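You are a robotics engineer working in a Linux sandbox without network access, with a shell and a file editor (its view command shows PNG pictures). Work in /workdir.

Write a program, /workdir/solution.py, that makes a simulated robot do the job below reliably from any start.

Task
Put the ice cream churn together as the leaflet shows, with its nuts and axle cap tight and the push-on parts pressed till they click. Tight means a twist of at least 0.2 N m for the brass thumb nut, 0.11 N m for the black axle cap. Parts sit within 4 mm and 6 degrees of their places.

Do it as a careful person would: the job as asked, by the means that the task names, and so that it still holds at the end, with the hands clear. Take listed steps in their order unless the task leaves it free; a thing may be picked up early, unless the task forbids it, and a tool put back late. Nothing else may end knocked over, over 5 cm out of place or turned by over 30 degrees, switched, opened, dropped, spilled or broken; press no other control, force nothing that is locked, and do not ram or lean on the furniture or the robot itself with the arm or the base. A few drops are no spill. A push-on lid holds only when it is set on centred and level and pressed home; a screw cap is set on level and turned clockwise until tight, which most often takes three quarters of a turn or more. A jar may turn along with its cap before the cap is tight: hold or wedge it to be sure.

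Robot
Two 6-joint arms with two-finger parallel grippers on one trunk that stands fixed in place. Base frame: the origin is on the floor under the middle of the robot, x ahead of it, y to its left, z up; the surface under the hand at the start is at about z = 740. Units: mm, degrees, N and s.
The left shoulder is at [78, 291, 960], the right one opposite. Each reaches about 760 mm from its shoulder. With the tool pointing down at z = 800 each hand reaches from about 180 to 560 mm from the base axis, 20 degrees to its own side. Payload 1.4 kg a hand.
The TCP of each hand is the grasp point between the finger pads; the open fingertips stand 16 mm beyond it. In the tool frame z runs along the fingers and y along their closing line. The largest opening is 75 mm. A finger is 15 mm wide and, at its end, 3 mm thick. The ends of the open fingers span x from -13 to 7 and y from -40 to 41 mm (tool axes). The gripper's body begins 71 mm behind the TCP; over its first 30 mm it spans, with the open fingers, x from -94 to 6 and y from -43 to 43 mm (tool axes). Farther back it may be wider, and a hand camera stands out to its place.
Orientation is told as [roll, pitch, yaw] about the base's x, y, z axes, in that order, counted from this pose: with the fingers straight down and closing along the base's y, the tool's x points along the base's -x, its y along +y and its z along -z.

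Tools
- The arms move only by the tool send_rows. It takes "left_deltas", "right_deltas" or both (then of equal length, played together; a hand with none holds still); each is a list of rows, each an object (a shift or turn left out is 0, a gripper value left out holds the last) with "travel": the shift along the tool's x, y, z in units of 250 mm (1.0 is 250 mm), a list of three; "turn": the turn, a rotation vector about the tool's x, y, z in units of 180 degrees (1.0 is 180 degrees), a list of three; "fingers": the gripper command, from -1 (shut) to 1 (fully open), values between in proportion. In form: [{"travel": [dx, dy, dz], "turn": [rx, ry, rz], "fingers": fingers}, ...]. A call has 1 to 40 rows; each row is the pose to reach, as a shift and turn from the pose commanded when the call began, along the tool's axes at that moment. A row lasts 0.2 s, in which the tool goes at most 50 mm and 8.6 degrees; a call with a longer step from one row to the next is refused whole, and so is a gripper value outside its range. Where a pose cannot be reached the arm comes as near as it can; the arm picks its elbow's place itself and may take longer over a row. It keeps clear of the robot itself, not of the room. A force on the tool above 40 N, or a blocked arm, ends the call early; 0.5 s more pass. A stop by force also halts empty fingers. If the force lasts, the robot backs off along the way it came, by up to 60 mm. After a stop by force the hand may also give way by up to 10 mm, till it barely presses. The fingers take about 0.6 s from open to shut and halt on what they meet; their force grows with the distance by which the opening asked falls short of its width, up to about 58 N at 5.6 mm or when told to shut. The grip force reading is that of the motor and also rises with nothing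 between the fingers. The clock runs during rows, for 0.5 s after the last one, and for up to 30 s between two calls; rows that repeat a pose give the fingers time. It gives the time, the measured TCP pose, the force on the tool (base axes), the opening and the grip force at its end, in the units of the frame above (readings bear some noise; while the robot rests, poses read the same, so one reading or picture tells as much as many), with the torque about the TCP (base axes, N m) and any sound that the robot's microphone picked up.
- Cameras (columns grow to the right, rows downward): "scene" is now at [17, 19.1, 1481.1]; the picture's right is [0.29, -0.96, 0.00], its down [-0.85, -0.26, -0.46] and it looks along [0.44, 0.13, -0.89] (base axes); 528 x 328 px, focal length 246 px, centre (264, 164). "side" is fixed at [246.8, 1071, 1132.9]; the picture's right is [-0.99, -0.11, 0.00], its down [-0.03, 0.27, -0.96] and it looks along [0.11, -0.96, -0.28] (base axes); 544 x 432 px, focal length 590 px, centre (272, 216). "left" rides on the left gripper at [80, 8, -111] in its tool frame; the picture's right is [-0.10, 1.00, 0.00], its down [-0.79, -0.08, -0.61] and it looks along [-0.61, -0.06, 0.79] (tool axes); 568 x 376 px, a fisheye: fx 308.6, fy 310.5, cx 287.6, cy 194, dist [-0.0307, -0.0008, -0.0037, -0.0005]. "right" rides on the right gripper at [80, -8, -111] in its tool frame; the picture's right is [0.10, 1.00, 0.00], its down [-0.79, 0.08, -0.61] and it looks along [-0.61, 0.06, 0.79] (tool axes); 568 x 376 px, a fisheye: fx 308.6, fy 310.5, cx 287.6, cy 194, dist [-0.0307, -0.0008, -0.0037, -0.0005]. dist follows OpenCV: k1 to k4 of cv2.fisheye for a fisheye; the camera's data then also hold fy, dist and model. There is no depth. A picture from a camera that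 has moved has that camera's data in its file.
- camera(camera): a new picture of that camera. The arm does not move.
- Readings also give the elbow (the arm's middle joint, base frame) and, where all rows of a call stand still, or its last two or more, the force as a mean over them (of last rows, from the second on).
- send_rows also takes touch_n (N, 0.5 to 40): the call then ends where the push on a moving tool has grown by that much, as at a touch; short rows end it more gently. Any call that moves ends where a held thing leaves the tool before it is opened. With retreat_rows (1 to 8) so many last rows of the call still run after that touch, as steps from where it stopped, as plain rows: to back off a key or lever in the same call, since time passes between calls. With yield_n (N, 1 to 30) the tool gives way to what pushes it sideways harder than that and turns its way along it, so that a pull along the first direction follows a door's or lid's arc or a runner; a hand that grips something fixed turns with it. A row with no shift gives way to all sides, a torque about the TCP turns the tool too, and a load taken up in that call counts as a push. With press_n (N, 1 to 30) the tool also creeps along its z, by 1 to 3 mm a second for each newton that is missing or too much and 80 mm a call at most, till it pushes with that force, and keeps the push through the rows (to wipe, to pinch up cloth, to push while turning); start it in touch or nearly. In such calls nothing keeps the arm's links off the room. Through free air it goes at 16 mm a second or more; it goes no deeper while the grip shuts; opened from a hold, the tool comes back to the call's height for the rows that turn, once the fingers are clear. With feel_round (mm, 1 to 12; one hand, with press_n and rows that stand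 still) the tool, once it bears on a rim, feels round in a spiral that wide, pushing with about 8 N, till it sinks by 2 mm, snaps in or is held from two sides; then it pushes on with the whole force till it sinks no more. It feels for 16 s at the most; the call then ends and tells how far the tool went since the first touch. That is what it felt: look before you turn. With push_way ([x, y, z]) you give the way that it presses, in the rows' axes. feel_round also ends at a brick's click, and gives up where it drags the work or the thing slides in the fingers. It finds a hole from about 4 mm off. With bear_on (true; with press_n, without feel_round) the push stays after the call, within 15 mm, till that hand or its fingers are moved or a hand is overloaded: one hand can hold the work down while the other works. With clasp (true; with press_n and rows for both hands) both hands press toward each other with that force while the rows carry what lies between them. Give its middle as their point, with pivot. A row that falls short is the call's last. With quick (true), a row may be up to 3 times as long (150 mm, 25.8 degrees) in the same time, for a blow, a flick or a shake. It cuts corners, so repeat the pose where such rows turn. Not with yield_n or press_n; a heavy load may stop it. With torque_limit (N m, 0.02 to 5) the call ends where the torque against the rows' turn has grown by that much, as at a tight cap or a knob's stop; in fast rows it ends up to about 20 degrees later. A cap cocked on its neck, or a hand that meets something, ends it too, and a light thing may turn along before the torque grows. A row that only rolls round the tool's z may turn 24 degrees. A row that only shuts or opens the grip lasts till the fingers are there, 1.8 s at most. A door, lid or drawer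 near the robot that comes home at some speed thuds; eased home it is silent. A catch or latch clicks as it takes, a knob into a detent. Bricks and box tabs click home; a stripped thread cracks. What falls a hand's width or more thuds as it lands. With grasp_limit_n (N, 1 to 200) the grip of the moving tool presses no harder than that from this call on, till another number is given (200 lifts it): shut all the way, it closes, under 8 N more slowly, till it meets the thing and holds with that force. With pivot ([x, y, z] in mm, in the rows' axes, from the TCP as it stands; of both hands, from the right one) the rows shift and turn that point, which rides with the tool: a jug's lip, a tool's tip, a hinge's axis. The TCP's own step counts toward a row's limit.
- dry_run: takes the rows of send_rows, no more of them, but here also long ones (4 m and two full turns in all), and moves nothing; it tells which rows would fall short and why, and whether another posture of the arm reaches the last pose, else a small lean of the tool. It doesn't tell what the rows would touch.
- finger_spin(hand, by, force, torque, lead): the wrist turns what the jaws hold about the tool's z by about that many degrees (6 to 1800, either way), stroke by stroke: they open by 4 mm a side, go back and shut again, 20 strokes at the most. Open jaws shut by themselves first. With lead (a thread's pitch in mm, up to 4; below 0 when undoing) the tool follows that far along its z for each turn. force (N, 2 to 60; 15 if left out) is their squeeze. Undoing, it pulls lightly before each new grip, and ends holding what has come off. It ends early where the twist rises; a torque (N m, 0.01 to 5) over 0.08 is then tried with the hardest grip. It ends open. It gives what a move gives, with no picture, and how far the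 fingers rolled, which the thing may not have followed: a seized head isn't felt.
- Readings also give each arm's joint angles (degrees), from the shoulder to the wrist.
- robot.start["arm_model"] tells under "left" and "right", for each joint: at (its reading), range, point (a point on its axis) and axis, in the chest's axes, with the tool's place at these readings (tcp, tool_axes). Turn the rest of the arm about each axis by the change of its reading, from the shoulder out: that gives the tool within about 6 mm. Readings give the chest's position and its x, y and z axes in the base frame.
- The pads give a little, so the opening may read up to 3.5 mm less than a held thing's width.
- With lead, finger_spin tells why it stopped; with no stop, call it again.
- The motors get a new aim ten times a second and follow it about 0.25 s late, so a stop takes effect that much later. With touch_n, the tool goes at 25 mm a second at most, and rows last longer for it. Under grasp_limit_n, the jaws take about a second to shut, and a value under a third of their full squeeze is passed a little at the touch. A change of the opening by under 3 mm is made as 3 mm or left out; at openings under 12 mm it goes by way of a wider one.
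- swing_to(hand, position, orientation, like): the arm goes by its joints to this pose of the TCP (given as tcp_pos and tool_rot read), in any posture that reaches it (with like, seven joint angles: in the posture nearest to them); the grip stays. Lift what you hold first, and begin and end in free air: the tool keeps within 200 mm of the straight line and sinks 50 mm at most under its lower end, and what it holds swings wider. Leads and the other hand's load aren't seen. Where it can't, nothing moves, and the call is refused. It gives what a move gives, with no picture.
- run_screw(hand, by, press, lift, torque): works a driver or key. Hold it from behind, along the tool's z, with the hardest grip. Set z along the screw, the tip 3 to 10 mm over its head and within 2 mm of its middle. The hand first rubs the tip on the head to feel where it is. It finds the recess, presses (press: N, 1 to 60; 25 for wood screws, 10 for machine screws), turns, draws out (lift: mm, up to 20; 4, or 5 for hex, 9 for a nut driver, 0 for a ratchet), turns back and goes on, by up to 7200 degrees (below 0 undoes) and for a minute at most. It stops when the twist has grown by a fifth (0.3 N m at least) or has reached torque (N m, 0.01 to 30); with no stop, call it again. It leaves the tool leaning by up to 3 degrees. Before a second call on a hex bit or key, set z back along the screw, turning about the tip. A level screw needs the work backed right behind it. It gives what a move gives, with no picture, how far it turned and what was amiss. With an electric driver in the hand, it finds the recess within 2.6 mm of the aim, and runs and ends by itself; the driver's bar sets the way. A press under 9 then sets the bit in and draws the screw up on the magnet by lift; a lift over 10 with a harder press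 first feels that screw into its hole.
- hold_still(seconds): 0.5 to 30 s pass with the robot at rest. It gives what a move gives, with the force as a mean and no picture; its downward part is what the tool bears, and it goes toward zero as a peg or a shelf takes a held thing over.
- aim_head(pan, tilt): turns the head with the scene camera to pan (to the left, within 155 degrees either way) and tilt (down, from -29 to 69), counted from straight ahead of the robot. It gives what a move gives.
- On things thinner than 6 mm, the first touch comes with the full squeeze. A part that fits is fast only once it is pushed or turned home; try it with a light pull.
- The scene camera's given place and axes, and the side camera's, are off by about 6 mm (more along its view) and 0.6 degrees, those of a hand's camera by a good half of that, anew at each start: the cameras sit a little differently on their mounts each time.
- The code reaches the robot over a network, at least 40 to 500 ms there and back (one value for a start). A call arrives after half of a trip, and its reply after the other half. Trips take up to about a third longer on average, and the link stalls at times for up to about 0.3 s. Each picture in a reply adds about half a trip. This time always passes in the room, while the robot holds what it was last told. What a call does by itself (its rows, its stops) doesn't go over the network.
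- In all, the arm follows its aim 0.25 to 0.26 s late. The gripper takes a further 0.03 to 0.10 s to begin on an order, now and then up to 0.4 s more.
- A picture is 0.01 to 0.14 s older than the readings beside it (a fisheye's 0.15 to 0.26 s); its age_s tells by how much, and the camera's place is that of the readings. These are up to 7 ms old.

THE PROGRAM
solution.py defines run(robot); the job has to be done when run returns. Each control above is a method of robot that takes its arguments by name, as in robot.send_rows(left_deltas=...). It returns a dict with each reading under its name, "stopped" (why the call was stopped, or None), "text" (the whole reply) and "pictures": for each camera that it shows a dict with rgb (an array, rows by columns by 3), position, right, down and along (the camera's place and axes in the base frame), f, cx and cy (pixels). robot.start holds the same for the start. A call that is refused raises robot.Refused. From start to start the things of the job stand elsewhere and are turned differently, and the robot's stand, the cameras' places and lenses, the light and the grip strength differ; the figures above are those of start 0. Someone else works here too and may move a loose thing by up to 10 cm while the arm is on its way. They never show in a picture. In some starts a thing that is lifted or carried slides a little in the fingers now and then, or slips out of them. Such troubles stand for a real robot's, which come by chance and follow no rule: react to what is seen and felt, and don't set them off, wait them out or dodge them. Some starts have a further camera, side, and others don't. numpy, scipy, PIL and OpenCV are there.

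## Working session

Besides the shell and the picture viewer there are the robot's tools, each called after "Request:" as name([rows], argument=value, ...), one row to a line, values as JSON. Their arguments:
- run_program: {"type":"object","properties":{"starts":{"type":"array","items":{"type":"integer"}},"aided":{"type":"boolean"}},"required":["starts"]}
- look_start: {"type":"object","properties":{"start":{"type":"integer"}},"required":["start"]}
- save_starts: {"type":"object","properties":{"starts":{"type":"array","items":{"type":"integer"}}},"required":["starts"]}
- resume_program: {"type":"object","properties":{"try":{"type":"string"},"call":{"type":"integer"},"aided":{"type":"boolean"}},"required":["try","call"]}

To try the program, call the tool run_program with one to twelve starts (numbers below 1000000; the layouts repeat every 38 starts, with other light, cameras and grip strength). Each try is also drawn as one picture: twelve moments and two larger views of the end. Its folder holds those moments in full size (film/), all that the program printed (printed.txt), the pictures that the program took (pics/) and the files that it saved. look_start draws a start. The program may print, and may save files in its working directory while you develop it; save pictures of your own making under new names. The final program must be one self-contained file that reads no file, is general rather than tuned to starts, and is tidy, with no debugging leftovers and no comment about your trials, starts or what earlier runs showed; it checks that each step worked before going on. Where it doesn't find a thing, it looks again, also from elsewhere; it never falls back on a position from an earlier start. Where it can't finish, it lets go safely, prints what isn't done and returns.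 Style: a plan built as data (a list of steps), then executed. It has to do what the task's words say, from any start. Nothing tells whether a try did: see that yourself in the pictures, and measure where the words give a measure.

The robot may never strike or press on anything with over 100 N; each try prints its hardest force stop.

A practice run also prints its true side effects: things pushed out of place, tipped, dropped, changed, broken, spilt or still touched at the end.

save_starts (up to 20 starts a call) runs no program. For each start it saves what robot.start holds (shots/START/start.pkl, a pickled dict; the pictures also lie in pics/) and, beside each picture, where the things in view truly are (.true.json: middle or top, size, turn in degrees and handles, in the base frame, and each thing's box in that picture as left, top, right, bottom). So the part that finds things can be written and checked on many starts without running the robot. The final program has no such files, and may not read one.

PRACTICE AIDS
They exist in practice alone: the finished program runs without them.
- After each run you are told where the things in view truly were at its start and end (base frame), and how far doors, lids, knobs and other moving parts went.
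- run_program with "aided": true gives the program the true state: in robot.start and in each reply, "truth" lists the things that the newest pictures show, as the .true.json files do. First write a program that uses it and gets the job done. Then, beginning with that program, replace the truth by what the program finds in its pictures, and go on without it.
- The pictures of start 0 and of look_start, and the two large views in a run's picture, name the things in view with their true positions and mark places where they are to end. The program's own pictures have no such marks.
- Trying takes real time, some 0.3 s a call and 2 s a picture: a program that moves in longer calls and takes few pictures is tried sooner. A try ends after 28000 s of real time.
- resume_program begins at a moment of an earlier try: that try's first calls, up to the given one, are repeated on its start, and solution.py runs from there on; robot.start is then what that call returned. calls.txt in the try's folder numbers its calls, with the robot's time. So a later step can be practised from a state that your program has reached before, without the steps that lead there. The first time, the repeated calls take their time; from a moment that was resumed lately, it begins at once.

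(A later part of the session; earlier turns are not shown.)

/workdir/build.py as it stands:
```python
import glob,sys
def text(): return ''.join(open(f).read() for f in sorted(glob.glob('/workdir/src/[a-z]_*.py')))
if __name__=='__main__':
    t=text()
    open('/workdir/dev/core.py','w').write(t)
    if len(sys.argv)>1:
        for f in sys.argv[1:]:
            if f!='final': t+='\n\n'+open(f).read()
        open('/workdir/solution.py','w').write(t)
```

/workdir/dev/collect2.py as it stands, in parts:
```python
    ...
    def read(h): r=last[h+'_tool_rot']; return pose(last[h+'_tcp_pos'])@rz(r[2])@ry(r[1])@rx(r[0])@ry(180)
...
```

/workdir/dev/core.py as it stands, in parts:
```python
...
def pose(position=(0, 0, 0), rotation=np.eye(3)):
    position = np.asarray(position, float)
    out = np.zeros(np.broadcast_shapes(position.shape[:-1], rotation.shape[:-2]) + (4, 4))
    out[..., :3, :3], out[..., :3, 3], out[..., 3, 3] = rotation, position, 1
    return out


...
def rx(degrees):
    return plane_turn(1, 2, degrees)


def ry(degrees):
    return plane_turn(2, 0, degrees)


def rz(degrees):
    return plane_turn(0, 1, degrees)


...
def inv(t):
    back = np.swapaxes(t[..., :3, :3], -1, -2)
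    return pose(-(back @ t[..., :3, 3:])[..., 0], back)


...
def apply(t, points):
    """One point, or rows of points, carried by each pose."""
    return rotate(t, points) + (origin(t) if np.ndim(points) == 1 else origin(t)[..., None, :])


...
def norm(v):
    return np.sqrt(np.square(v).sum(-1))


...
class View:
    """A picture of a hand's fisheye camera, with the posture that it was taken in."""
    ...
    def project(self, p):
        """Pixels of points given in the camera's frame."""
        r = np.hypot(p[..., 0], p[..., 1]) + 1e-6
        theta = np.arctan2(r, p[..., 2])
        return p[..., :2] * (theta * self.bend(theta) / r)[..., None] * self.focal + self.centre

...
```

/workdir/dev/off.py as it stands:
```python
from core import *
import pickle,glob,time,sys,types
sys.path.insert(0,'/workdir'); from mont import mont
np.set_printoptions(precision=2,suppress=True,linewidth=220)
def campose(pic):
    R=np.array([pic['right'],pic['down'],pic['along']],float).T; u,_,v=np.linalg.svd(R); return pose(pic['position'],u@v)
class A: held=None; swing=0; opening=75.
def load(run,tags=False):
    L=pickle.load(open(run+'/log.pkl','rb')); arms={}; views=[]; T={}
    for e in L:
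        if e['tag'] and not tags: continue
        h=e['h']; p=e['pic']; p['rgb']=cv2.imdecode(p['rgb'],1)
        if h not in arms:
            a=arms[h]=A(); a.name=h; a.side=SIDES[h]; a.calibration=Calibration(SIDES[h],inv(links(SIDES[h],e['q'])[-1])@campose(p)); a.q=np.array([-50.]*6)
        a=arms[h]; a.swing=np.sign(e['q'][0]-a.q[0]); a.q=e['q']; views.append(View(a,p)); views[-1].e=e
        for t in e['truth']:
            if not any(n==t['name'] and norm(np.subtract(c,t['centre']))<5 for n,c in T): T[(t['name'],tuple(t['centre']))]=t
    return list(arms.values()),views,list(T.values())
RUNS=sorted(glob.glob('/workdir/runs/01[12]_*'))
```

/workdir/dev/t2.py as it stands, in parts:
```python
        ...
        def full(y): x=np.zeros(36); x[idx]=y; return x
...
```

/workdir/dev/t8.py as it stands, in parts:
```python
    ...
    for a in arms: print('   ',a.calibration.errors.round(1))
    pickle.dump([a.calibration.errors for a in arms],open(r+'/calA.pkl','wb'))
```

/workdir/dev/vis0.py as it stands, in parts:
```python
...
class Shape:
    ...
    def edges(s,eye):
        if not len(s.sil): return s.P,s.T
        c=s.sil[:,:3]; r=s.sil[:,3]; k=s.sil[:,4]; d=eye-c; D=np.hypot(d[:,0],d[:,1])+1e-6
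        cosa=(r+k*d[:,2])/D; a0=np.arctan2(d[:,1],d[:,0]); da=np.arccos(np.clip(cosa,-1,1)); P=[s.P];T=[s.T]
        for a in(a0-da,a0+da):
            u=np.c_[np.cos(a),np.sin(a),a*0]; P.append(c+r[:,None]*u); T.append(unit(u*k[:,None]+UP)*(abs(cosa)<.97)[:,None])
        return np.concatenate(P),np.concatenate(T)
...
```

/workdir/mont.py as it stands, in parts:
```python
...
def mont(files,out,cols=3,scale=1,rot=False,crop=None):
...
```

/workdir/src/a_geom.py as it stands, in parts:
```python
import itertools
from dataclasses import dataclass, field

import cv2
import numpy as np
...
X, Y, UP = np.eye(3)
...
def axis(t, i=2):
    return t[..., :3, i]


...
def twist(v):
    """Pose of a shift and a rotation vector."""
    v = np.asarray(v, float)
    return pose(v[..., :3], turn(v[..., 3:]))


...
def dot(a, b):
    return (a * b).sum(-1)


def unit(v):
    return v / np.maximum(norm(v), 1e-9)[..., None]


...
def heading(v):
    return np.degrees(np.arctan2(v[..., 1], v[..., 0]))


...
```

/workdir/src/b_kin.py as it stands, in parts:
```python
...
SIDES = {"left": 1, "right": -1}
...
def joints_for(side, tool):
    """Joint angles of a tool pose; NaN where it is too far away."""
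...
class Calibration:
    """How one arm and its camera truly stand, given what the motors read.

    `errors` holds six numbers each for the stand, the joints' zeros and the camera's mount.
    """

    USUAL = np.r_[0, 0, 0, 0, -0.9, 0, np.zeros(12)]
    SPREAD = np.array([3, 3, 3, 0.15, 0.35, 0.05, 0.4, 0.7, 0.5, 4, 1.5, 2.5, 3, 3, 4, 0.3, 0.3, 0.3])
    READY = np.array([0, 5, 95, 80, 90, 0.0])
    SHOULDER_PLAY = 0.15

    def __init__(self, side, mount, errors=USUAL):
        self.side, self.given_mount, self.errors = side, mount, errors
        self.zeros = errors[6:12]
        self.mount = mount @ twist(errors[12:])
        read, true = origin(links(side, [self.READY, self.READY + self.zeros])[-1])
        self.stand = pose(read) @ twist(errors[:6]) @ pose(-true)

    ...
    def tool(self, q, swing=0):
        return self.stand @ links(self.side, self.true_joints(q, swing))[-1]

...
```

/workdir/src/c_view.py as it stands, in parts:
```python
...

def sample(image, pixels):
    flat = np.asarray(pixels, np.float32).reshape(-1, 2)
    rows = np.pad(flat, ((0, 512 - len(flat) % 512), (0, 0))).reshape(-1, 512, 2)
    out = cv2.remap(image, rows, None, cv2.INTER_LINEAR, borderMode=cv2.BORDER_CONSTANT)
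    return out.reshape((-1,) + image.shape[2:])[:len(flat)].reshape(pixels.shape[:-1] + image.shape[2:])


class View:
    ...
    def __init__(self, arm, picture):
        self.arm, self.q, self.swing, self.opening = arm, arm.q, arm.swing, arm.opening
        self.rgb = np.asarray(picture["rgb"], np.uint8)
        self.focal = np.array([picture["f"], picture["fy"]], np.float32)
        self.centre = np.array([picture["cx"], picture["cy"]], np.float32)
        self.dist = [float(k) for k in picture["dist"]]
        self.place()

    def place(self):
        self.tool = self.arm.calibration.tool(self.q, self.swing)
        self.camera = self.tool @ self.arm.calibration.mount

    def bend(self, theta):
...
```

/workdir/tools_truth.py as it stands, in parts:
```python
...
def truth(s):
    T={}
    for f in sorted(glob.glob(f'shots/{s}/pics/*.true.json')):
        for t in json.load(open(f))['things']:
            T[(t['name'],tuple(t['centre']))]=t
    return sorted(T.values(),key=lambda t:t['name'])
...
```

View /workdir/start0/pics/000_scene.png

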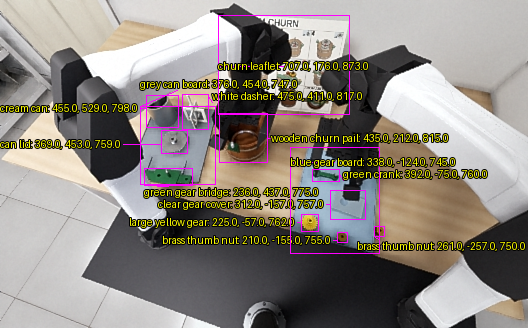

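```bash
cd /workdir && cat tools_truth.py dev/lay.py; cd dev && python3 -c "
from off import *
a,v,t=load(RUNS[0])
mont([x.rgb[...,::-1] for x in v],'../v/a.png',4,0.7)
for x in t: print(x)
"; cat ../mont.py
```

```text
import json,glob,pickle
def truth(s):
    T={}
    for f in sorted(glob.glob(f'shots/{s}/pics/*.true.json')):
        for t in json.load(open(f))['things']:
            T[(t['name'],tuple(t['centre']))]=t
    return sorted(T.values(),key=lambda t:t['name'])
if __name__=='__main__':
    import collections
    by=collections.defaultdict(list)
    for s in range(38):
        for t in truth(s): by[t['name']].append((s,t))
    for n,l in by.items():
        print('==',n,len(l), set(tuple(t['size']) for s,t in l), set(k for s,t in l for k in t))
        print('; '.join(f"{s}:{int(t['centre'][0])},{int(t['centre'][1])},{int(t['centre'][2])} y{int(t['yaw'])} t{t['tilt']}" for s,t in l))
import sys; sys.path.insert(0,'/workdir'); sys.path.insert(0,'/workdir/src')
from a_geom import *
from tools_truth import truth
from mont import mont
ims=[]
col={'pail':(150,80,20),'cream':(90,90,90),'dasher':(200,0,200),'lid':(160,160,160),'bridge':(0,150,0),'yellow':(220,200,0),'nut':(160,130,0),'orange':(255,120,0),'cover':(0,200,200),'green crank':(0,100,0),'cap':(0,0,0),'grip':(255,0,0),'board':(120,150,255),'leaflet':(0,0,255)}
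k=.3
for s in range(38):
    im=np.full((300,420,3),255,np.uint8); f=lambda p:(int((780-p[1])*k),int((980-p[0])*k))
    for y in(300,-300):
        cv2.circle(im,f((60,y)),int(450*k),(200,200,200)); cv2.circle(im,f((60,y)),int(650*k),(230,230,230)); cv2.circle(im,f((60,y)),3,(0,0,0))
    o=[]
    for t in truth(s):
        c=[v for n,v in col.items() if n in t['name']][0]; a,b,h=np.array(t['size'])/2
        P=np.array([[a,b,0],[-a,b,0],[-a,-b,0],[a,-b,0]])@rz(t['yaw']).T+t['centre']
        if a==b: cv2.circle(im,f(t['centre']),int(a*k),c,-1)
        else: cv2.polylines(im,[np.array([f(p) for p in P])],True,c,1)
        d=[int(np.hypot(t['centre'][0]-60,t['centre'][1]-y)) for y in(300,-300)]
        if 'leaf' in t['name']:
            if s<6: print(t)
        elif min(d)>530: o.append((t['name'].split()[-1],d))
    print(s,o)
    cv2.putText(im,str(s),(5,20),0,.6,(0,0,0)); im[0]=0; im[:,0]=0; ims.append(im)
mont(ims[:20],'/workdir/v/a.png',4,1);mont(ims[20:],'/workdir/v/b.png',4,1)
{'name': 'wooden churn pail', 'centre': [435.0, 212.0, 815.0], 'size': [204.0, 156.0, 150.0], 'yaw': 180.0, 'tilt': 0, 'foot_top_z': [740.0, 890.0]}
{'name': 'cream can', 'centre': [455.0, 529.0, 798.0], 'size': [84.0, 84.0, 100.0], 'yaw': -80.0, 'tilt': 0, 'foot_top_z': [748.0, 848.0]}
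{'name': 'white dasher', 'centre': [475.0, 411.0, 817.0], 'size': [74.0, 74.0, 139.0], 'yaw': -80.0, 'tilt': 0, 'foot_top_z': [748.0, 887.0]}
{'name': 'can lid', 'centre': [369.0, 453.0, 759.0], 'size': [90.0, 90.0, 22.0], 'yaw': -80.0, 'tilt': 0, 'foot_top_z': [748.0, 770.0]}
{'name': 'green gear bridge', 'centre': [236.0, 437.0, 775.0], 'size': [206.0, 54.0, 50.0], 'yaw': -81.0, 'tilt': 9, 'foot_top_z': [746.0, 804.0]}
{'name': 'large yellow gear', 'centre': [225.0, -57.0, 762.0], 'size': [44.0, 44.0, 28.0], 'yaw': -121.0, 'tilt': 0, 'foot_top_z': [748.0, 776.0]}
{'name': 'brass thumb nut', 'centre': [210.0, -155.0, 755.0], 'size': [27.0, 27.0, 15.0], 'yaw': -62.0, 'tilt': 0, 'foot_top_z': [748.0, 763.0]}
{'name': 'brass thumb nut', 'centre': [261.0, -257.0, 750.0], 'size': [27.0, 27.0, 15.0], 'yaw': -64.0, 'tilt': 25, 'foot_top_z': [736.0, 764.0]}
{'name': 'small orange gear', 'centre': [453.0, -222.0, 753.0], 'size': [24.0, 24.0, 10.0], 'yaw': 143.0, 'tilt': 0, 'foot_top_z': [748.0, 758.0]}
{'name': 'clear gear cover', 'centre': [312.0, -157.0, 757.0], 'size': [90.0, 60.0, 19.0], 'yaw': 85.0, 'tilt': 0, 'foot_top_z': [748.0, 767.0]}
{'name': 'green crank', 'centre': [392.0, -75.0, 760.0], 'size': [28.0, 85.0, 25.0], 'yaw': 2.0, 'tilt': 0, 'foot_top_z': [748.0, 773.0]}
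{'name': 'black axle cap', 'centre': [395.0, -182.0, 756.0], 'size': [24.0, 24.0, 16.0], 'yaw': -88.0, 'tilt': 0, 'foot_top_z': [748.0, 764.0]}
{'name': 'red crank grip', 'centre': [594.0, -170.0, 752.0], 'size': [24.0, 24.0, 38.0], 'yaw': -159.0, 'tilt': 88, 'foot_top_z': [739.0, 764.0]}
{'name': 'grey can board', 'centre': [376.0, 454.0, 747.0], 'size': [240.0, 300.0, 15.0], 'yaw': -80.0, 'tilt': 0, 'foot_top_z': [740.0, 755.0]}
{'name': 'churn leaflet', 'centre': [707.0, 176.0, 873.0], 'size': [420.0, 193.0, 265.0], 'yaw': -79.0, 'tilt': 0, 'foot_top_z': [740.0, 1005.0]}
{'name': 'blue gear board', 'centre': [338.0, -124.0, 745.0], 'size': [240.0, 300.0, 11.0], 'yaw': -88.0, 'tilt': 0, 'foot_top_z': [740.0, 751.0]}
import sys
from PIL import Image, ImageDraw
def mont(files,out,cols=3,scale=1,rot=False,crop=None):
    ims=[Image.open(f).convert('RGB') if isinstance(f,str) else Image.fromarray(f) for f in files]
    if crop: ims=[i.crop(crop) for i in ims]
    if rot: ims=[i.rotate(180) for i in ims]
    ims=[i.resize((int(i.width*scale),int(i.height*scale)),Image.LANCZOS) for i in ims]
    W=max(i.width for i in ims);H=max(i.height for i in ims)
    m=Image.new('RGB',(W*min(cols,len(ims)),H*((len(ims)+cols-1)//cols)))
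    for i,im in enumerate(ims):
        m.paste(im,((i%cols)*W,(i//cols)*H))
        if isinstance(files[i],str): ImageDraw.Draw(m).text(((i%cols)*W+3,(i//cols)*H+3),files[i].split('/')[-1],fill=(255,0,255))
    m.save(out)
if __name__=='__main__':
    import argparse
    p=argparse.ArgumentParser(); p.add_argument('f',nargs='+'); p.add_argument('-c',type=int,default=3); p.add_argument('-s',type=float,default=1); p.add_argument('-r',action='store_true'); p.add_argument('-o',default='v/a.png'); p.add_argument('-k',default=None)
    a=p.parse_args(); mont(a.f,a.o,a.c,a.s,a.r,tuple(map(int,a.k.split(','))) if a.k else None)
```

View /workdir/v/a.png

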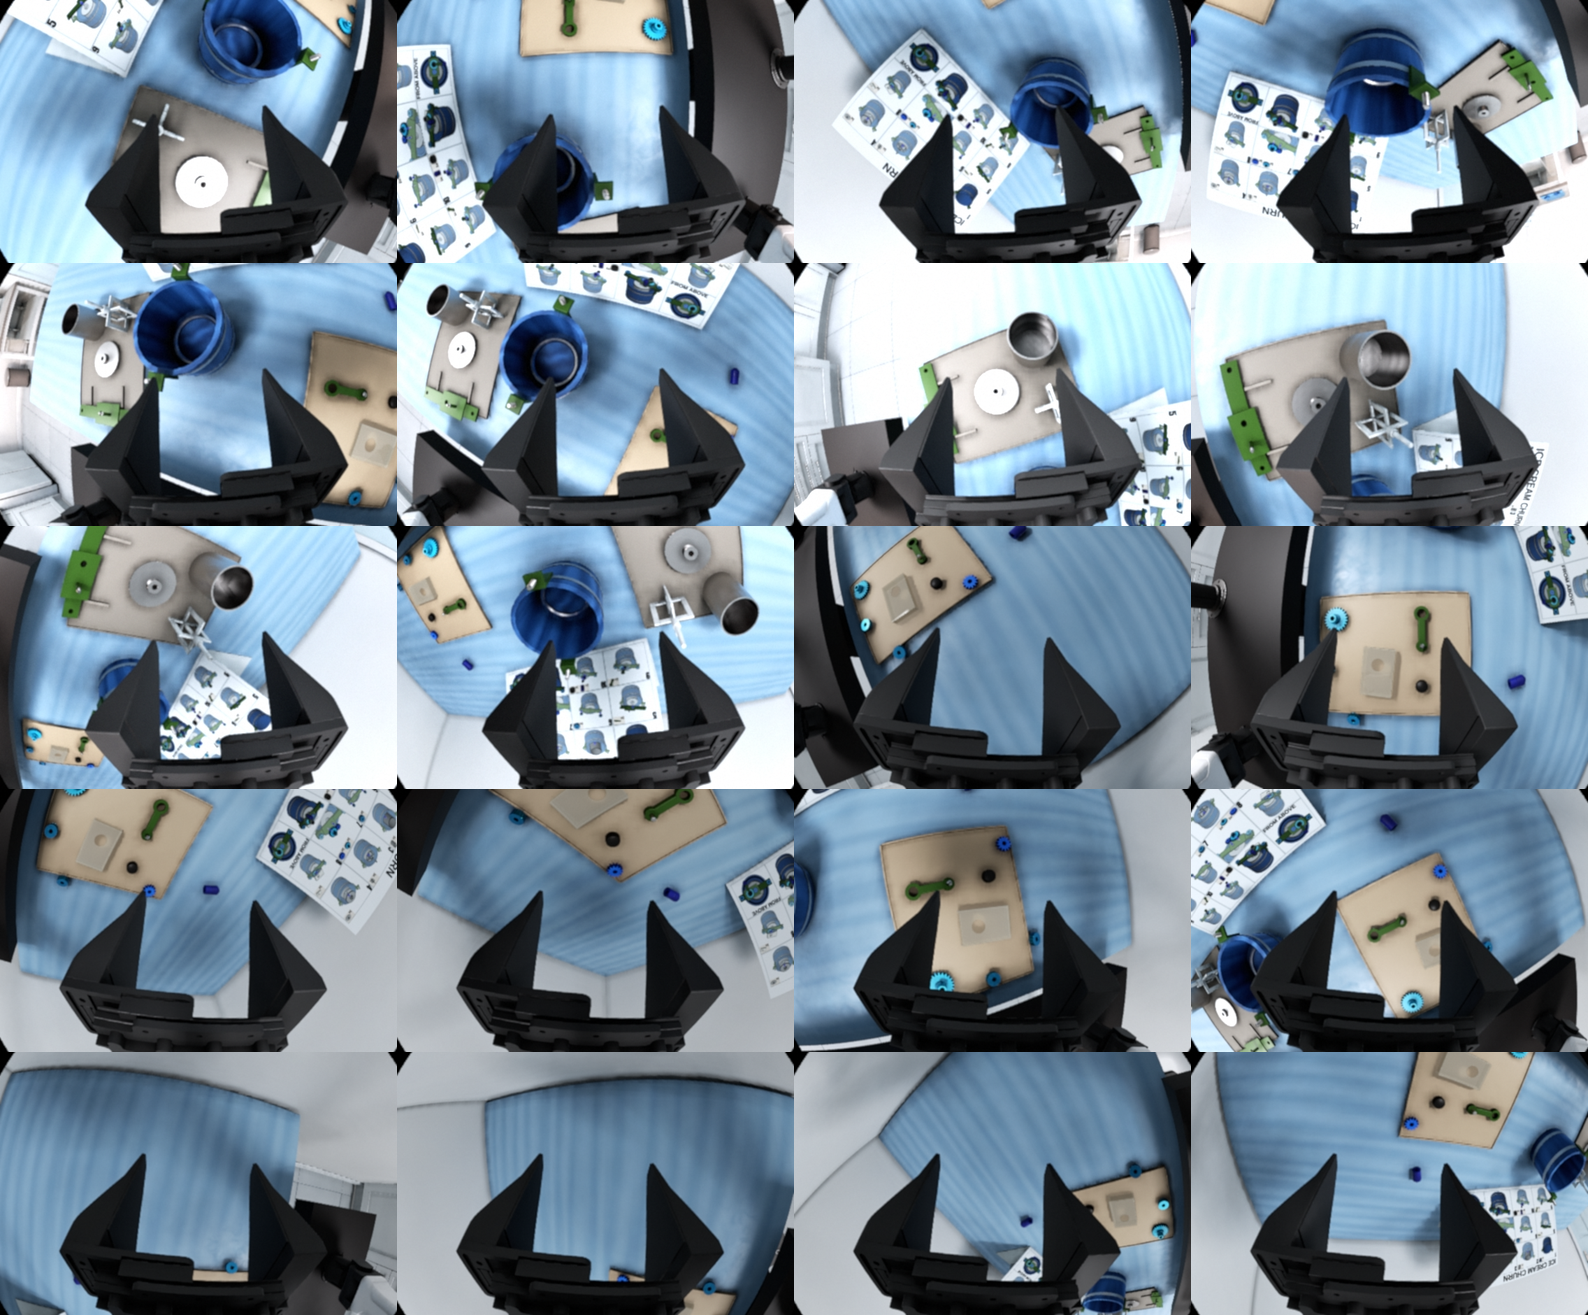

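```bash
cd /workdir/dev && cat > crops.py <<'E'
from off import *
ims=[]
best={}
for run in glob.glob('../runs/008_*'):
    L=pickle.load(open(run+'/log.pkl','rb'))
    print(run,len(L),L[0].keys())
    break
c=pickle.load(open('cal008.pkl','rb')); print(type(c), c.keys() if hasattr(c,'keys') else len(c))
E
python3 crops.py; sed -n 1,60p t10.py; tail -30 t9.py
```

```text
../runs/008_start5 234 dict_keys(['kind', 'h', 'p', 'R', 'kw', 'stopped', 'text', 'time', 'left_tcp_pos', 'left_tool_rot', 'left_contact_force', 'left_moment', 'left_gripper_width', 'left_finger_force', 'left_joint angles', 'left_elbow', 'right_tcp_pos', 'right_tool_rot', 'right_contact_force', 'right_moment', 'right_gripper_width', 'right_finger_force', 'right_joint angles', 'right_elbow', "left joints allow a turn about the tool's z of", 'chest position', 'chest axes', 'pictures'])
<class 'dict'> dict_keys([('008_start5', 'left'), ('008_start5', 'right'), ('008_start2', 'left'), ('008_start2', 'right'), ('008_start24', 'left'), ('008_start24', 'right')])
from off import *
import vis0
cal=pickle.load(open('cal008.pkl','rb')); keys=list(cal); V=[]
for run in ('008_start5','008_start2','008_start24'):
  L=vis0.load(run)
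  for h in SIDES:
    C=[e for e in L if e['kind']=='cam' and e['c']==h]
    for e in C[:5]+C[8:40:8]:
        a=A(); a.q=np.array([0,5,95,80,90,0.]); a.calibration=cal[run,h]; a.opening=e['state'][h+'_gripper_width']; v=View(a,e['pic']); v.k=keys.index((run,h)); v.img=cv2.GaussianBlur(v.rgb.astype(np.float32),(0,0),.6); V.append(v)
P0=np.array([[5,24,-50],[5,6.5,-13],[4,3,16],[4,0,16],[-2.5,0,14],[-10,0,4],[-19,0,-8],[-36,1,-32.]])
free=np.array([[1,1,0],[1,1,1],[1,1,1],[1,.3,1],[1,.3,1],[1,.3,0],[1,.3,0],[1,1,0]])*3+1e-3
t=np.concatenate([i+(np.arange(n)+.5)/n for i,n in enumerate([14,10,2,3,4,4,6])])
def proj(x,v,dt=0):
    P=P0+x[:24].reshape(-1,3); P=np.array([np.interp(t+dt,np.arange(8),P[:,k]) for k in range(3)]).T+[0,v.opening/2,0]; P=np.r_[P,P*[1,-1,1]]
    return v.project(apply(inv(v.arm.calibration.mount@twist(x[24+6*v.k:30+6*v.k])),P))
x=np.zeros(60); sig=np.r_[free.ravel(),np.tile([.5,.5,.5,.1,.1,.1],6)]
for reach in (8,6,4,3,2,2,1.5,1.5):
    J=[];R=[];W=[]
    for v in V:
        uv=proj(x,v); tn=unit(proj(x,v,.01)-uv); nr=np.c_[-tn[:,1],tn[:,0]]; r,s=vis0.peaks(v.img,uv,nr,reach,15)
        J.append(np.array([dot(proj(x+.01*e,v)-uv,nr)/.01 for e in np.eye(60)]).T); R.append(r); W.append(s>0)
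    J,R,W=map(np.concatenate,(J,R,W)); w=W/(1+(R/(reach*.3))**2)
    x+=np.linalg.solve(J.T*w@J+np.diag(sig**-2),J.T*w@R-x/sig**2); print(reach,np.median(abs(R[W])),W.mean())
print(P0+x[:24].reshape(-1,3)); print(x[24:].reshape(6,6)); print(x[24:].reshape(6,6)+[cal[k].errors[12:] for k in keys])
ims=[]
for v in (V[1],V[4],V[11],V[33]):
    im=cv2.resize(v.rgb[120:320,110:480],None,fx=2.5,fy=2.5,interpolation=cv2.INTER_CUBIC)
    for p in (proj(x,v)-[110,120]+.5)*2.5: cv2.circle(im,tuple(p.astype(int)),1,(255,0,255),-1)
    ims.append(im)
mont(ims,'/workdir/v/a.png',2,1)
from off import *
import vis0
from scipy.optimize import least_squares
out={}
for run in ('008_start5','008_start2','008_start24'):
  D=pickle.load(open(f'/workdir/runs/{run}/poses2.pkl','rb'))
  for h in SIDES:
    d=[e for e in D if e['h']==h]; q=joints_for(SIDES[h],np.array([e['tool'] for e in d])); sw=np.sign(q[:,0]-np.roll(q[:,0],1))
    L=np.array([np.linalg.cholesky(np.linalg.inv(np.linalg.inv(e['H'])*4+np.diag([.04]*3+[.003]*3))).T for e in d]); cam=np.array([e['cam2'] for e in d])
    M=twist(np.mean([untwist(e['M']) for e in d],0))
    def res(x): c=Calibration(SIDES[h],M,x); return untwist(inv(c.tool(q,sw)@c.mount)@cam)
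    f=lambda x: np.r_[(L@res(x)[...,None]).ravel(),(x-Calibration.USUAL)/Calibration.SPREAD/[3,3,3,2,1,2,1,1,1,1,1,1,1,1,1,1,1,1]]
    x=least_squares(f,Calibration.USUAL).x; s=least_squares(f,x,loss='cauchy',f_scale=1.5); x=s.x; out[run,h]=Calibration(SIDES[h],M,x)
    print(run,h,x.round(1),round(s.cost),np.median(abs(res(x)),0))
pickle.dump(out,open('cal008.pkl','wb'))
e=[e for e in vis0.load('008_start5') if e['kind']=='cam' and e['c']=='left' and e['tag']][-1]
a=A(); a.q=np.array([0,5,95,80,90,0.]); a.calibration=out['008_start5','left']; v=View(a,e['pic']); M=a.calibration.mount
def back(px,i,val):
    r=rotate(M,v.rays((np.array(px)-[1306,0])/1.15)); return origin(M)+r*((val-origin(M)[i])/r[:,i])[:,None]
print(back([(1542,194),(1520,232),(1490,268),(1450,310),(1428,345),(1733,178),(1762,220),(1800,255),(1845,293),(1866,340),(1650,358),(1480,400),(1820,400)],0,5))
print(back([(1548,194),(1552,205),(1554,260),(1556,330),(1558,392)],1,-37.5),back([(1727,178),(1726,200),(1733,260),(1743,345)],1,37.5))
cv2.imwrite('/workdir/v/a.png',cv2.resize((255*(e['pic']['rgb'][130:,90:510,::-1]/255)**.5).astype(np.uint8),None,fx=4,fy=4,interpolation=cv2.INTER_CUBIC))
```

```bash
cd /workdir/dev && cat >> off.py <<'E'
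def load8(run):
    from tools_truth import truth
    import os
    cal=pickle.load(open('/workdir/dev/cal008.pkl','rb')); L=pickle.load(open(f'/workdir/runs/{run}/log.pkl','rb')); arms=[]; V=[]
    for h in SIDES:
        a=A(); a.name=h; a.side=SIDES[h]; a.calibration=cal[run,h]; a.q=np.zeros(6); arms.append(a)
        for e in L:
            if e['kind']=='cam' and e['c']==h:
                s=e['state']; r=s[h+'_tool_rot']; q=joints_for(a.side,pose(s[h+'_tcp_pos'])@rz(r[2])@ry(r[1])@rx(r[0])@ry(180))
                a.swing=np.sign(q[0]-a.q[0]); a.q=q; a.opening=s[h+'_gripper_width']; V.append(View(a,e['pic']))
    d=os.getcwd(); os.chdir('/workdir'); T=truth(int(run.split('start')[1])); os.chdir(d)
    return arms,V,T
RUNS8=('008_start5','008_start2','008_start24')
E
cat > crops.py <<'E'
from off import *
import collections
best=collections.defaultdict(list)
for run in RUNS8:
    arms,V,T=load8(run)
    for t in T:
        c=[]
        for v in V:
            p=apply(inv(v.camera),t['centre']); uv=v.project(p)
            if 30<uv[0]<540 and 25<uv[1]<150 or (250<uv[0]<330 and 100<uv[1]<260):
                s=int(max(t['size'][:2]+[t['size'][2]*.9])*1.45/norm(p)*310)
                c.append((norm(p),cv2.resize(cv2.getRectSubPix(v.rgb,(s,s),tuple(map(float,uv))),(200,200),interpolation=cv2.INTER_CUBIC)))
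        c.sort(key=lambda x:x[0]); best[t['name']]+=[x[1] for x in c[:2]]
ims=[]
for n in ['large yellow gear','small orange gear','brass thumb nut','black axle cap','red crank grip','green crank','clear gear cover','white dasher']: ims+=best[n][:4]
mont(ims,'../v/a.png',8,1)
E
python3 crops.py
```

```text
(no output)
```

View /workdir/v/a.png

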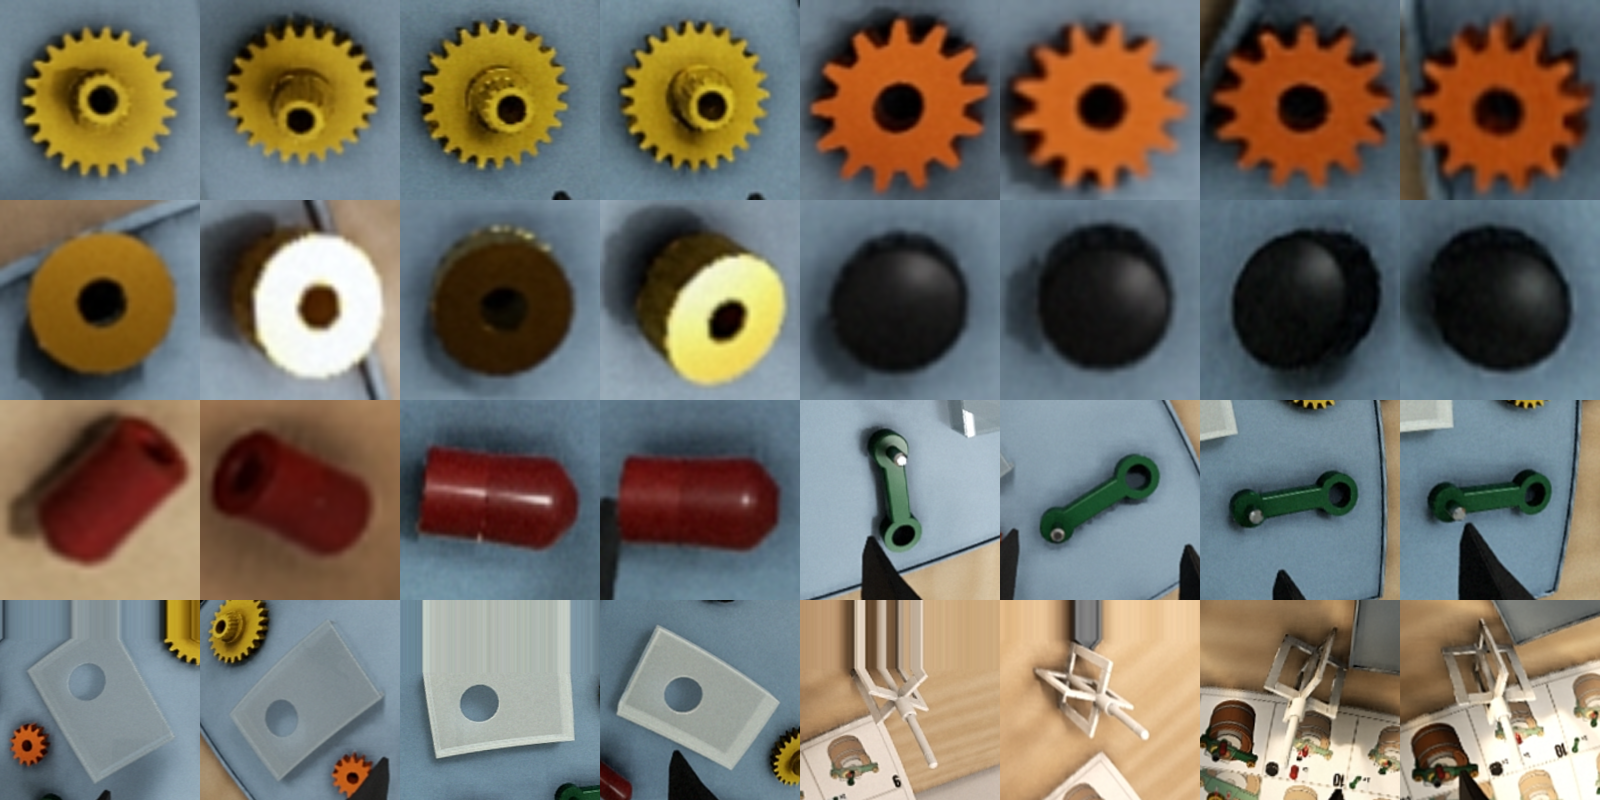

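```bash
cd /workdir && cat > src/d_shape.py <<'E'


# ---------------------------------------------------------------- shapes

class Shape:
    """A solid of upright tubes and blocks, with sample points on its edges."""

    def __init__(self, step):
        self.step, self.tubes, self.blocks = step, [], []
        self.edges, self.walls = np.zeros((0, 2, 3)), np.zeros((0, 5))

    def spaced(self, length):
        count = max(1, int(length / self.step + 0.01))
        return (np.arange(count)[:, None] + 0.5) / count

    def lines(self, *corners):
        corners = np.array(corners, float)
        for a, b in zip(corners, corners[1:]):
            points = a + self.spaced(norm(b - a)) * (b - a)
            self.edges = np.r_[self.edges, np.stack([points, 0 * points + unit(b - a)], 1)]
        return self

    def ring(self, r, z, x=0):
        turns = rz(360 * self.spaced(max(2 * np.pi * r, 14 * self.step))[:, 0])
        self.edges = np.r_[self.edges, np.stack([r * axis(turns, 0) + [x, 0, z], axis(turns, 1)], 1)]
        return self

    def tube(self, r, z0, z1, x=0, bore=0, rims=(1, 1)):
        """`r` and `bore` are radii, or pairs of them for foot and top; `rims` tells which ends are sharp."""
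        r, bore = np.broadcast_to(r, 2), np.broadcast_to(bore, 2)
        self.tubes.append((x, z0, z1, r, bore))
        for radius, z, sharp in zip([*r, *bore], (z0, z1) * 2, rims * 2):
            if radius and sharp:
                self.ring(radius, z, x)
        t = self.spaced(z1 - z0)
        self.walls = np.r_[self.walls, [x, 0, z0, r[0], (r[1] - r[0]) / (z1 - z0)] + t * [0, 0, z1 - z0, r[1] - r[0], 0]]
        return self

    def block(self, *spans):
        low, high = np.sort(spans).T
        self.blocks.append(((low + high) / 2, (high - low) / 2))
        for a, b in itertools.combinations(itertools.product(*spans), 2):
            if np.not_equal(a, b).sum() == 1:
                self.lines(a, b)
        return self

    def finish(self):
        """Drops the edges where pieces merge, and scatters points through the solid."""
        points, along = self.edges[:, :1], self.edges[:, 1:]
        around = np.radians(np.arange(5, 360, 15))[:, None]
        across = unit(np.cross(along, [0.3, 0.5, 0.8]))
        probes = points + 0.3 * (np.cos(around) * across + np.sin(around) * np.cross(along, across))
        filled = (self.distance(probes) < 0).mean(1)
        self.edges = self.edges[(abs(filled - 0.5) > 0.1) & (filled < 0.95)]
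        self.hull = np.r_[self.edges[:, 0], *[self.walls[:, :3] + self.walls[:, 3:4] * way for way in (X, -X, Y, -Y)]]
        low, high = self.hull.min(0), self.hull.max(0)
        self.centre = (low + high) / 2
        self.radius = norm(self.hull - self.centre).max()
        cloud = np.random.default_rng(0).uniform(low, high, (6000, 3))
        self.core = cloud[self.distance(cloud) < -0.7]
        return self

    def distance(self, p):
        """Distance of points from the solid, negative inside."""
        gaps = [abs(p - centre) - half for centre, half in self.blocks]
        for x, z0, z1, r, bore in self.tubes:
            out, z = np.hypot(p[..., 0] - x, p[..., 1]), p[..., 2]
            wall = out - np.interp(z, (z0, z1), r)
            if bore[0]:
                wall = np.maximum(wall, np.interp(z, (z0, z1), bore) - out)
            gaps.append(np.stack([wall, np.maximum(z0 - z, z - z1)], -1))
        return np.min([norm(np.maximum(g, 0)) + np.minimum(g.max(-1), 0) for g in gaps], 0)

    def hides(self, p, eye, skin=0.15):
        """Whether the solid stands between each point and the eye."""
        way, hidden = eye - p + 1e-6, np.zeros(len(p), bool)
        for centre, half in self.blocks:
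            middle, span = (centre - p) / way, (half - skin) / abs(way)
            hidden |= np.maximum((middle - span).max(1), 0) < np.minimum((middle + span).min(1), 1)
        for x, z0, z1, r, bore in self.tubes:
            start = p - x * X
            ends = np.sort(np.clip(([[z0 + skin], [z1 - skin]] - p[:, 2]) / way[:, 2], 0, 1), 0)
            nearest = np.clip(-dot(start[:, :2], way[:, :2]) / dot(way[:, :2], way[:, :2]), *ends)
            stops = start + np.r_[ends, [nearest]][..., None] * way
            out, z = norm(stops[..., :2]), stops[..., 2]
            through = (out < np.interp(z, (z0, z1), bore) + skin).all(0)
            hidden |= (ends[0] < ends[1]) & (out < np.interp(z, (z0, z1), r) - skin).any(0) & ~through
        return hidden

    def outline(self, eye):
        """Points and directions of the edges and contours that the eye sees."""
        middle, r, flare = self.walls[:, :3], self.walls[:, 3:4], self.walls[:, 4:]
        cosine = (r[:, 0] + flare[:, 0] * (eye - middle)[:, 2]) / (norm((eye - middle)[:, :2]) + 1e-6)
        found = [self.edges]
        for sign in (-1, 1):
            out = axis(rz(heading(eye - middle) + sign * np.degrees(np.arccos(np.clip(cosine, -1, 1)))), 0)
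            found.append(np.stack([middle + r * out, unit(flare * out + UP)], 1)[abs(cosine) < 0.95])
        found = np.concatenate(found)
        found = found[abs(dot(found[:, 1], unit(eye - found[:, 0]))) < 0.97]
        return found[~self.hides(found[:, 0], eye)].transpose(1, 0, 2)


def pail_shape():
    s = Shape(6).tube((70.3, 78), 0, 111.5, bore=(62.3, 69.8)).tube(66, 0, 8, rims=(0, 0))
    s.tube(50.2, 8, 13.3, bore=44.3, rims=(0, 1))
    for z in (18.7, 28.6, 85.2, 95.2):
        s.ring(71.4 + 0.069 * z, z)
    s.step = 2.5
    for k in (-1, 1):
        s.block((k * 76.8, k * 102), (-14, 14), (124, 129)).block((k * 76.8, k * 81.8), (-14, 14), (84, 129))
        s.tube(4, 129, 149, k * 90, rims=(1, 0))
    return s.finish()


def dasher_shape():
    s = Shape(4)
    for reach, height in [((27.3, 37), (0, 71)), ((-37, -27.3), (0, 71)), ((-37, 37), (0, 8)), ((-37, 37), (61.7, 71))]:
        s.block(reach, (-2, 2), height).block((-2, 2), reach, height)
    s.tube(4, 0, 71, rims=(0, 0)).step = 1.5
    return s.tube(7, 71, 88).tube(4, 88, 138, rims=(0, 0)).finish()


def bridge_shape():
    s = Shape(3).block((-103, 103), (-16, 16), (0, 8)).block((-20, 64), (-27, 27), (8, 12))
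    return s.ring(4.7, 8, -90).ring(4.7, 8, 90).ring(5.8, 12).tube(4, 12, 49, 36, rims=(1, 0)).finish()


def gear_shape(teeth, height, bore):
    pitch, corners = 0.9 * teeth, []
    for tooth in rz(np.arange(teeth) * 360 / teeth):
        corners += list(apply(tooth, [(pitch - 2, -1.9, height), (pitch + 1.7, -0.7, height),
                                      (pitch + 1.7, 0.7, height), (pitch - 2, 1.9, height)]))
    return Shape(2).lines(*corners, corners[0]).tube(pitch - 1, 0, height, bore=bore, rims=(0, 0))


def cover_shape():
    s = Shape(3).block((-45, 45), (-30, 30), (0, 19))
    s.step = 1.5
    return s.ring(11.9, 19, 14).finish()


def crank_shape():
    s = Shape(2.5).tube(14, 0, 10, bore=8.3).block((10, 55), (-6.6, 6.6), (0, 9.5)).tube(11, 0, 9.5, 60)
    return s.tube(3.8, 9.5, 24, 60, rims=(1, 0)).finish()


def grip_shape():
    return Shape(2).tube(11, 0, 15, bore=4.5, rims=(1, 0)).tube((11, 12), 15, 30, rims=(0, 0)) \
        .tube((12, 6), 30, 37, rims=(0, 0)).finish()


def finger_shape(opening):
    """The outline of both fingers as the hand's camera sees it."""
    s = Shape(2.5)
    for sign in (-1, 1):
        s.lines(*(FINGER[1:-1] + opening / 2 * Y) * [1, sign, 1])
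    return s


SHAPES = {
    "pail": pail_shape(),
    "can": Shape(4).tube(42, 0, 100, bore=39).tube(40, 0, 3, rims=(0, 0)).finish(),
    "dasher": dasher_shape(),
    "lid": Shape(3).tube(45, 0, 8, rims=(0, 1)).tube(13, 8, 21.5, bore=4.9).finish(),
    "bridge": bridge_shape(),
    "nut": Shape(2).tube(13.3, 0, 14.6, bore=4.2).finish(),
    "large gear": gear_shape(26, 9.5, 4.3).tube(10.3, 9.5, 15, bore=4.3).tube(7.8, 15, 28, bore=4.3).finish(),
    "small gear": gear_shape(14, 10, 4.1).ring(4.1, 10).finish(),
    "cover": cover_shape(),
    "crank": crank_shape(),
    "grip": grip_shape(),
    "cap": Shape(2).tube(11.8, 0, 11.8).tube((11.8, 4), 11.8, 15.5, rims=(0, 0)).finish(),
}
E
python3 - <<'E'
import re
s=open('/workdir/src/c_view.py').read()
s=s.replace('''def sample(image''','''FINGER = np.array([(6, 27, -68), (6.44, 22.75, -50), (6.11, 7.51, -12.66), (5.95, 2.68, 14.87), (5.57, 0, 14.44),
                   (-4.81, 0, 14.58), (-14.82, 0, 4), (-25.07, 0.45, -8), (-46.41, 1.94, -32), (-80, 2, -70)])


def sample(image''',1)
s=s.replace('''        self.place()

    def place(self):
        self.tool = self.arm.calibration.tool(self.q, self.swing)
        self.camera = self.tool @ self.arm.calibration.mount
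''','''        self.nudge = np.zeros(6)
        self.place()

    def place(self):
        """`nudge` is what this one picture lies off the calibrated arm."""
        self.camera = self.arm.calibration.tool(self.q, self.swing) @ self.arm.calibration.mount @ twist(self.nudge)
        self.tool = self.camera @ inv(self.arm.calibration.mount)

    @cached_property
    def clear(self):
        """1 where the picture shows the room, 0 on the gripper and the border."""
        mask = np.zeros(self.rgb.shape[:2], np.uint8)
        cv2.circle(mask, tuple(map(int, self.centre)), 305, 1, -1)
        mask[:3] = mask[-3:] = mask[:, :3] = mask[:, -3:] = 0
        finger = FINGER + self.opening / 2 * Y
        palm = np.array([(-3, -45, -63), (-3, 45, -63), (6, 66, -66), (6, 66, -100), (6, -66, -100), (6, -66, -66)])
        for corners in (finger, finger * [1, -1, 1], palm):
            points = np.linspace(corners, np.roll(corners, -1, 0), 6, axis=1).reshape(-1, 3)
            outline = [np.int32(self.project(apply(inv(self.arm.calibration.mount), points)).round())]
            cv2.polylines(cv2.fillPoly(mask, outline, 0), outline, True, 0, 6)
        return mask
''')
open('/workdir/src/c_view.py','w').write(s)
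s=open('/workdir/src/a_geom.py').read()
s=s.replace("from dataclasses import dataclass, field\n","from dataclasses import dataclass, field\nfrom functools import cached_property\n")
open('/workdir/src/a_geom.py','w').write(s)
s=open('/workdir/src/b_kin.py').read()
s=s.replace("self.mount = mount @ twist(errors[12:])","self.mount = twist(errors[12:]) @ mount")
s=s.replace("SPREAD = np.array([3, 3, 3, 0.15, 0.35, 0.05, 0.4, 0.7, 0.5, 4, 1.5, 2.5, 3, 3, 4, 0.3, 0.3, 0.3])","SPREAD = np.array([1.5, 1.5, 1.5, 0.15, 0.35, 0.05, 0.4, 0.7, 0.5, 4, 2.5, 2.5, 0.3, 0.3, 0.4, 0.2, 0.2, 0.2])")
open('/workdir/src/b_kin.py','w').write(s)
E
python3 build.py; cd dev; cat >> off.py <<'E'
NAMES={'wooden churn pail':'pail','cream can':'can','white dasher':'dasher','can lid':'lid','green gear bridge':'bridge','brass thumb nut':'nut','large yellow gear':'large gear','small orange gear':'small gear','clear gear cover':'cover','green crank':'crank','red crank grip':'grip','black axle cap':'cap'}
E
cat > t11.py <<'E'
from off import *
import collections
t0=time.time()
for k,s in SHAPES.items(): print(k,len(s.edges),len(s.walls),len(s.core),s.centre,s.radius)
C=collections.defaultdict(list)
for run in RUNS:
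    arms,V,T=load(run); cal=pickle.load(open(run+'/calA.pkl','rb'))
    for a,c in zip(arms,cal): a.calibration=c
    for v in V: v.place()
    def col(P):
        o=[]
        for v in V:
            p=apply(inv(v.camera),P); uv=v.project(p); m=(sample(v.clear,uv)>0)&(norm(p)<520); o.append(np.where(m[:,None],sample(v.rgb,uv),np.nan))
        o=np.log(np.array(o)+6); f=np.stack([o[...,0]-o[...,1],o[...,2]-o[...,1],o[...,1]],-1)
        return np.nanmedian(f,0)
    for t in T:
        if t['name'] in NAMES:
            n=NAMES[t['name']]; s=SHAPES[n]
            P=apply(pose(t['centre'])@rz(t['yaw']-90*(n=='crank')),(s.core[:15]-s.centre)*(1 if t['tilt']<5 else .5)); C[n].append(col(P))
        elif 'board' in t['name']: C[t['name']].append(col(np.c_[np.random.uniform(-100,100,(15,2))+t['centre'][:2],[748]*15]))
    C['table'].append(col(np.c_[np.random.uniform(350,600,30),np.random.uniform(-700,-400,30),[740]*30]))
im=np.full((900,1500,3),255,np.uint8)
cols={'pail':(150,80,20),'can':(90,90,90),'dasher':(200,0,200),'lid':(160,160,160),'bridge':(0,190,0),'large gear':(230,220,0),'nut':(120,130,0),'small gear':(255,120,0),'cover':(0,200,200),'crank':(0,80,0),'cap':(0,0,0),'grip':(255,0,0),'blue gear board':(0,0,255),'grey can board':(140,160,255),'table':(255,170,170)}
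for i,(n,c) in enumerate(C.items()):
    c=np.concatenate(c); c=c[~np.isnan(c[:,0])]; print(n,np.percentile(c,[15,50,85],0).T.round(2).tolist())
    for f in c: cv2.circle(im,(int(350+f[0]*300),int(200-f[1]*300)),2,cols[n],-1); cv2.circle(im,(int(550+f[2]*160),int(200-f[1]*300)),2,cols[n],-1)
    cv2.putText(im,n,(5,500+20*i),0,.6,cols[n],2)
mont([im],'../v/a.png',1,1)
mont([v.rgb//2+v.clear[...,None]*100 for v in (V[1],V[15])],'../v/b.png',2,1)
E
python3 t11.py 2>&1 | grep -v Warn
```

```text
pail 1012 36 553 [ 0.    0.   73.88] 119.55549182283514
can 191 26 380 [ 0.  0. 50.] 65.29931086925804
dasher 602 61 122 [ 0.    0.   68.62] 77.96070005447866
lid 176 6 1459 [ 0.    0.   11.75] 46.04413643451248
bridge 522 12 589 [ 0.    0.   23.73] 106.67442688242785
nut 110 7 3308 [0.  0.  7.3] 15.171684151734771
large gear 204 12 1149 [ 0.    0.   14.59] 26.10531629884036
small gear 56 5 2121 [ 0.  -0.   5.5] 14.991330828182
cover 224 0 5344 [0.  0.  9.5] 54.65961590709462
crank 226 12 1004 [28.5   0.   11.28] 43.9701674433928
grip 48 17 2864 [ 0.    0.   17.92] 21.02396119774874
cap 74 6 3445 [0.   0.   6.83] 13.631603904163297
Traceback (most recent call last):
  File "/workdir/dev/t11.py", line 9, in <module>
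    for v in V: v.place()
                ~~~~~~~^^
  File "/workdir/dev/core.py", line 246, in place
    self.camera = self.arm.calibration.tool(self.q, self.swing) @ self.arm.calibration.mount @ twist(self.nudge)
                  ^^^^^^^^^^^^^^^^^^^^^^^^^
AttributeError: 'numpy.ndarray' object has no attribute 'tool'
```

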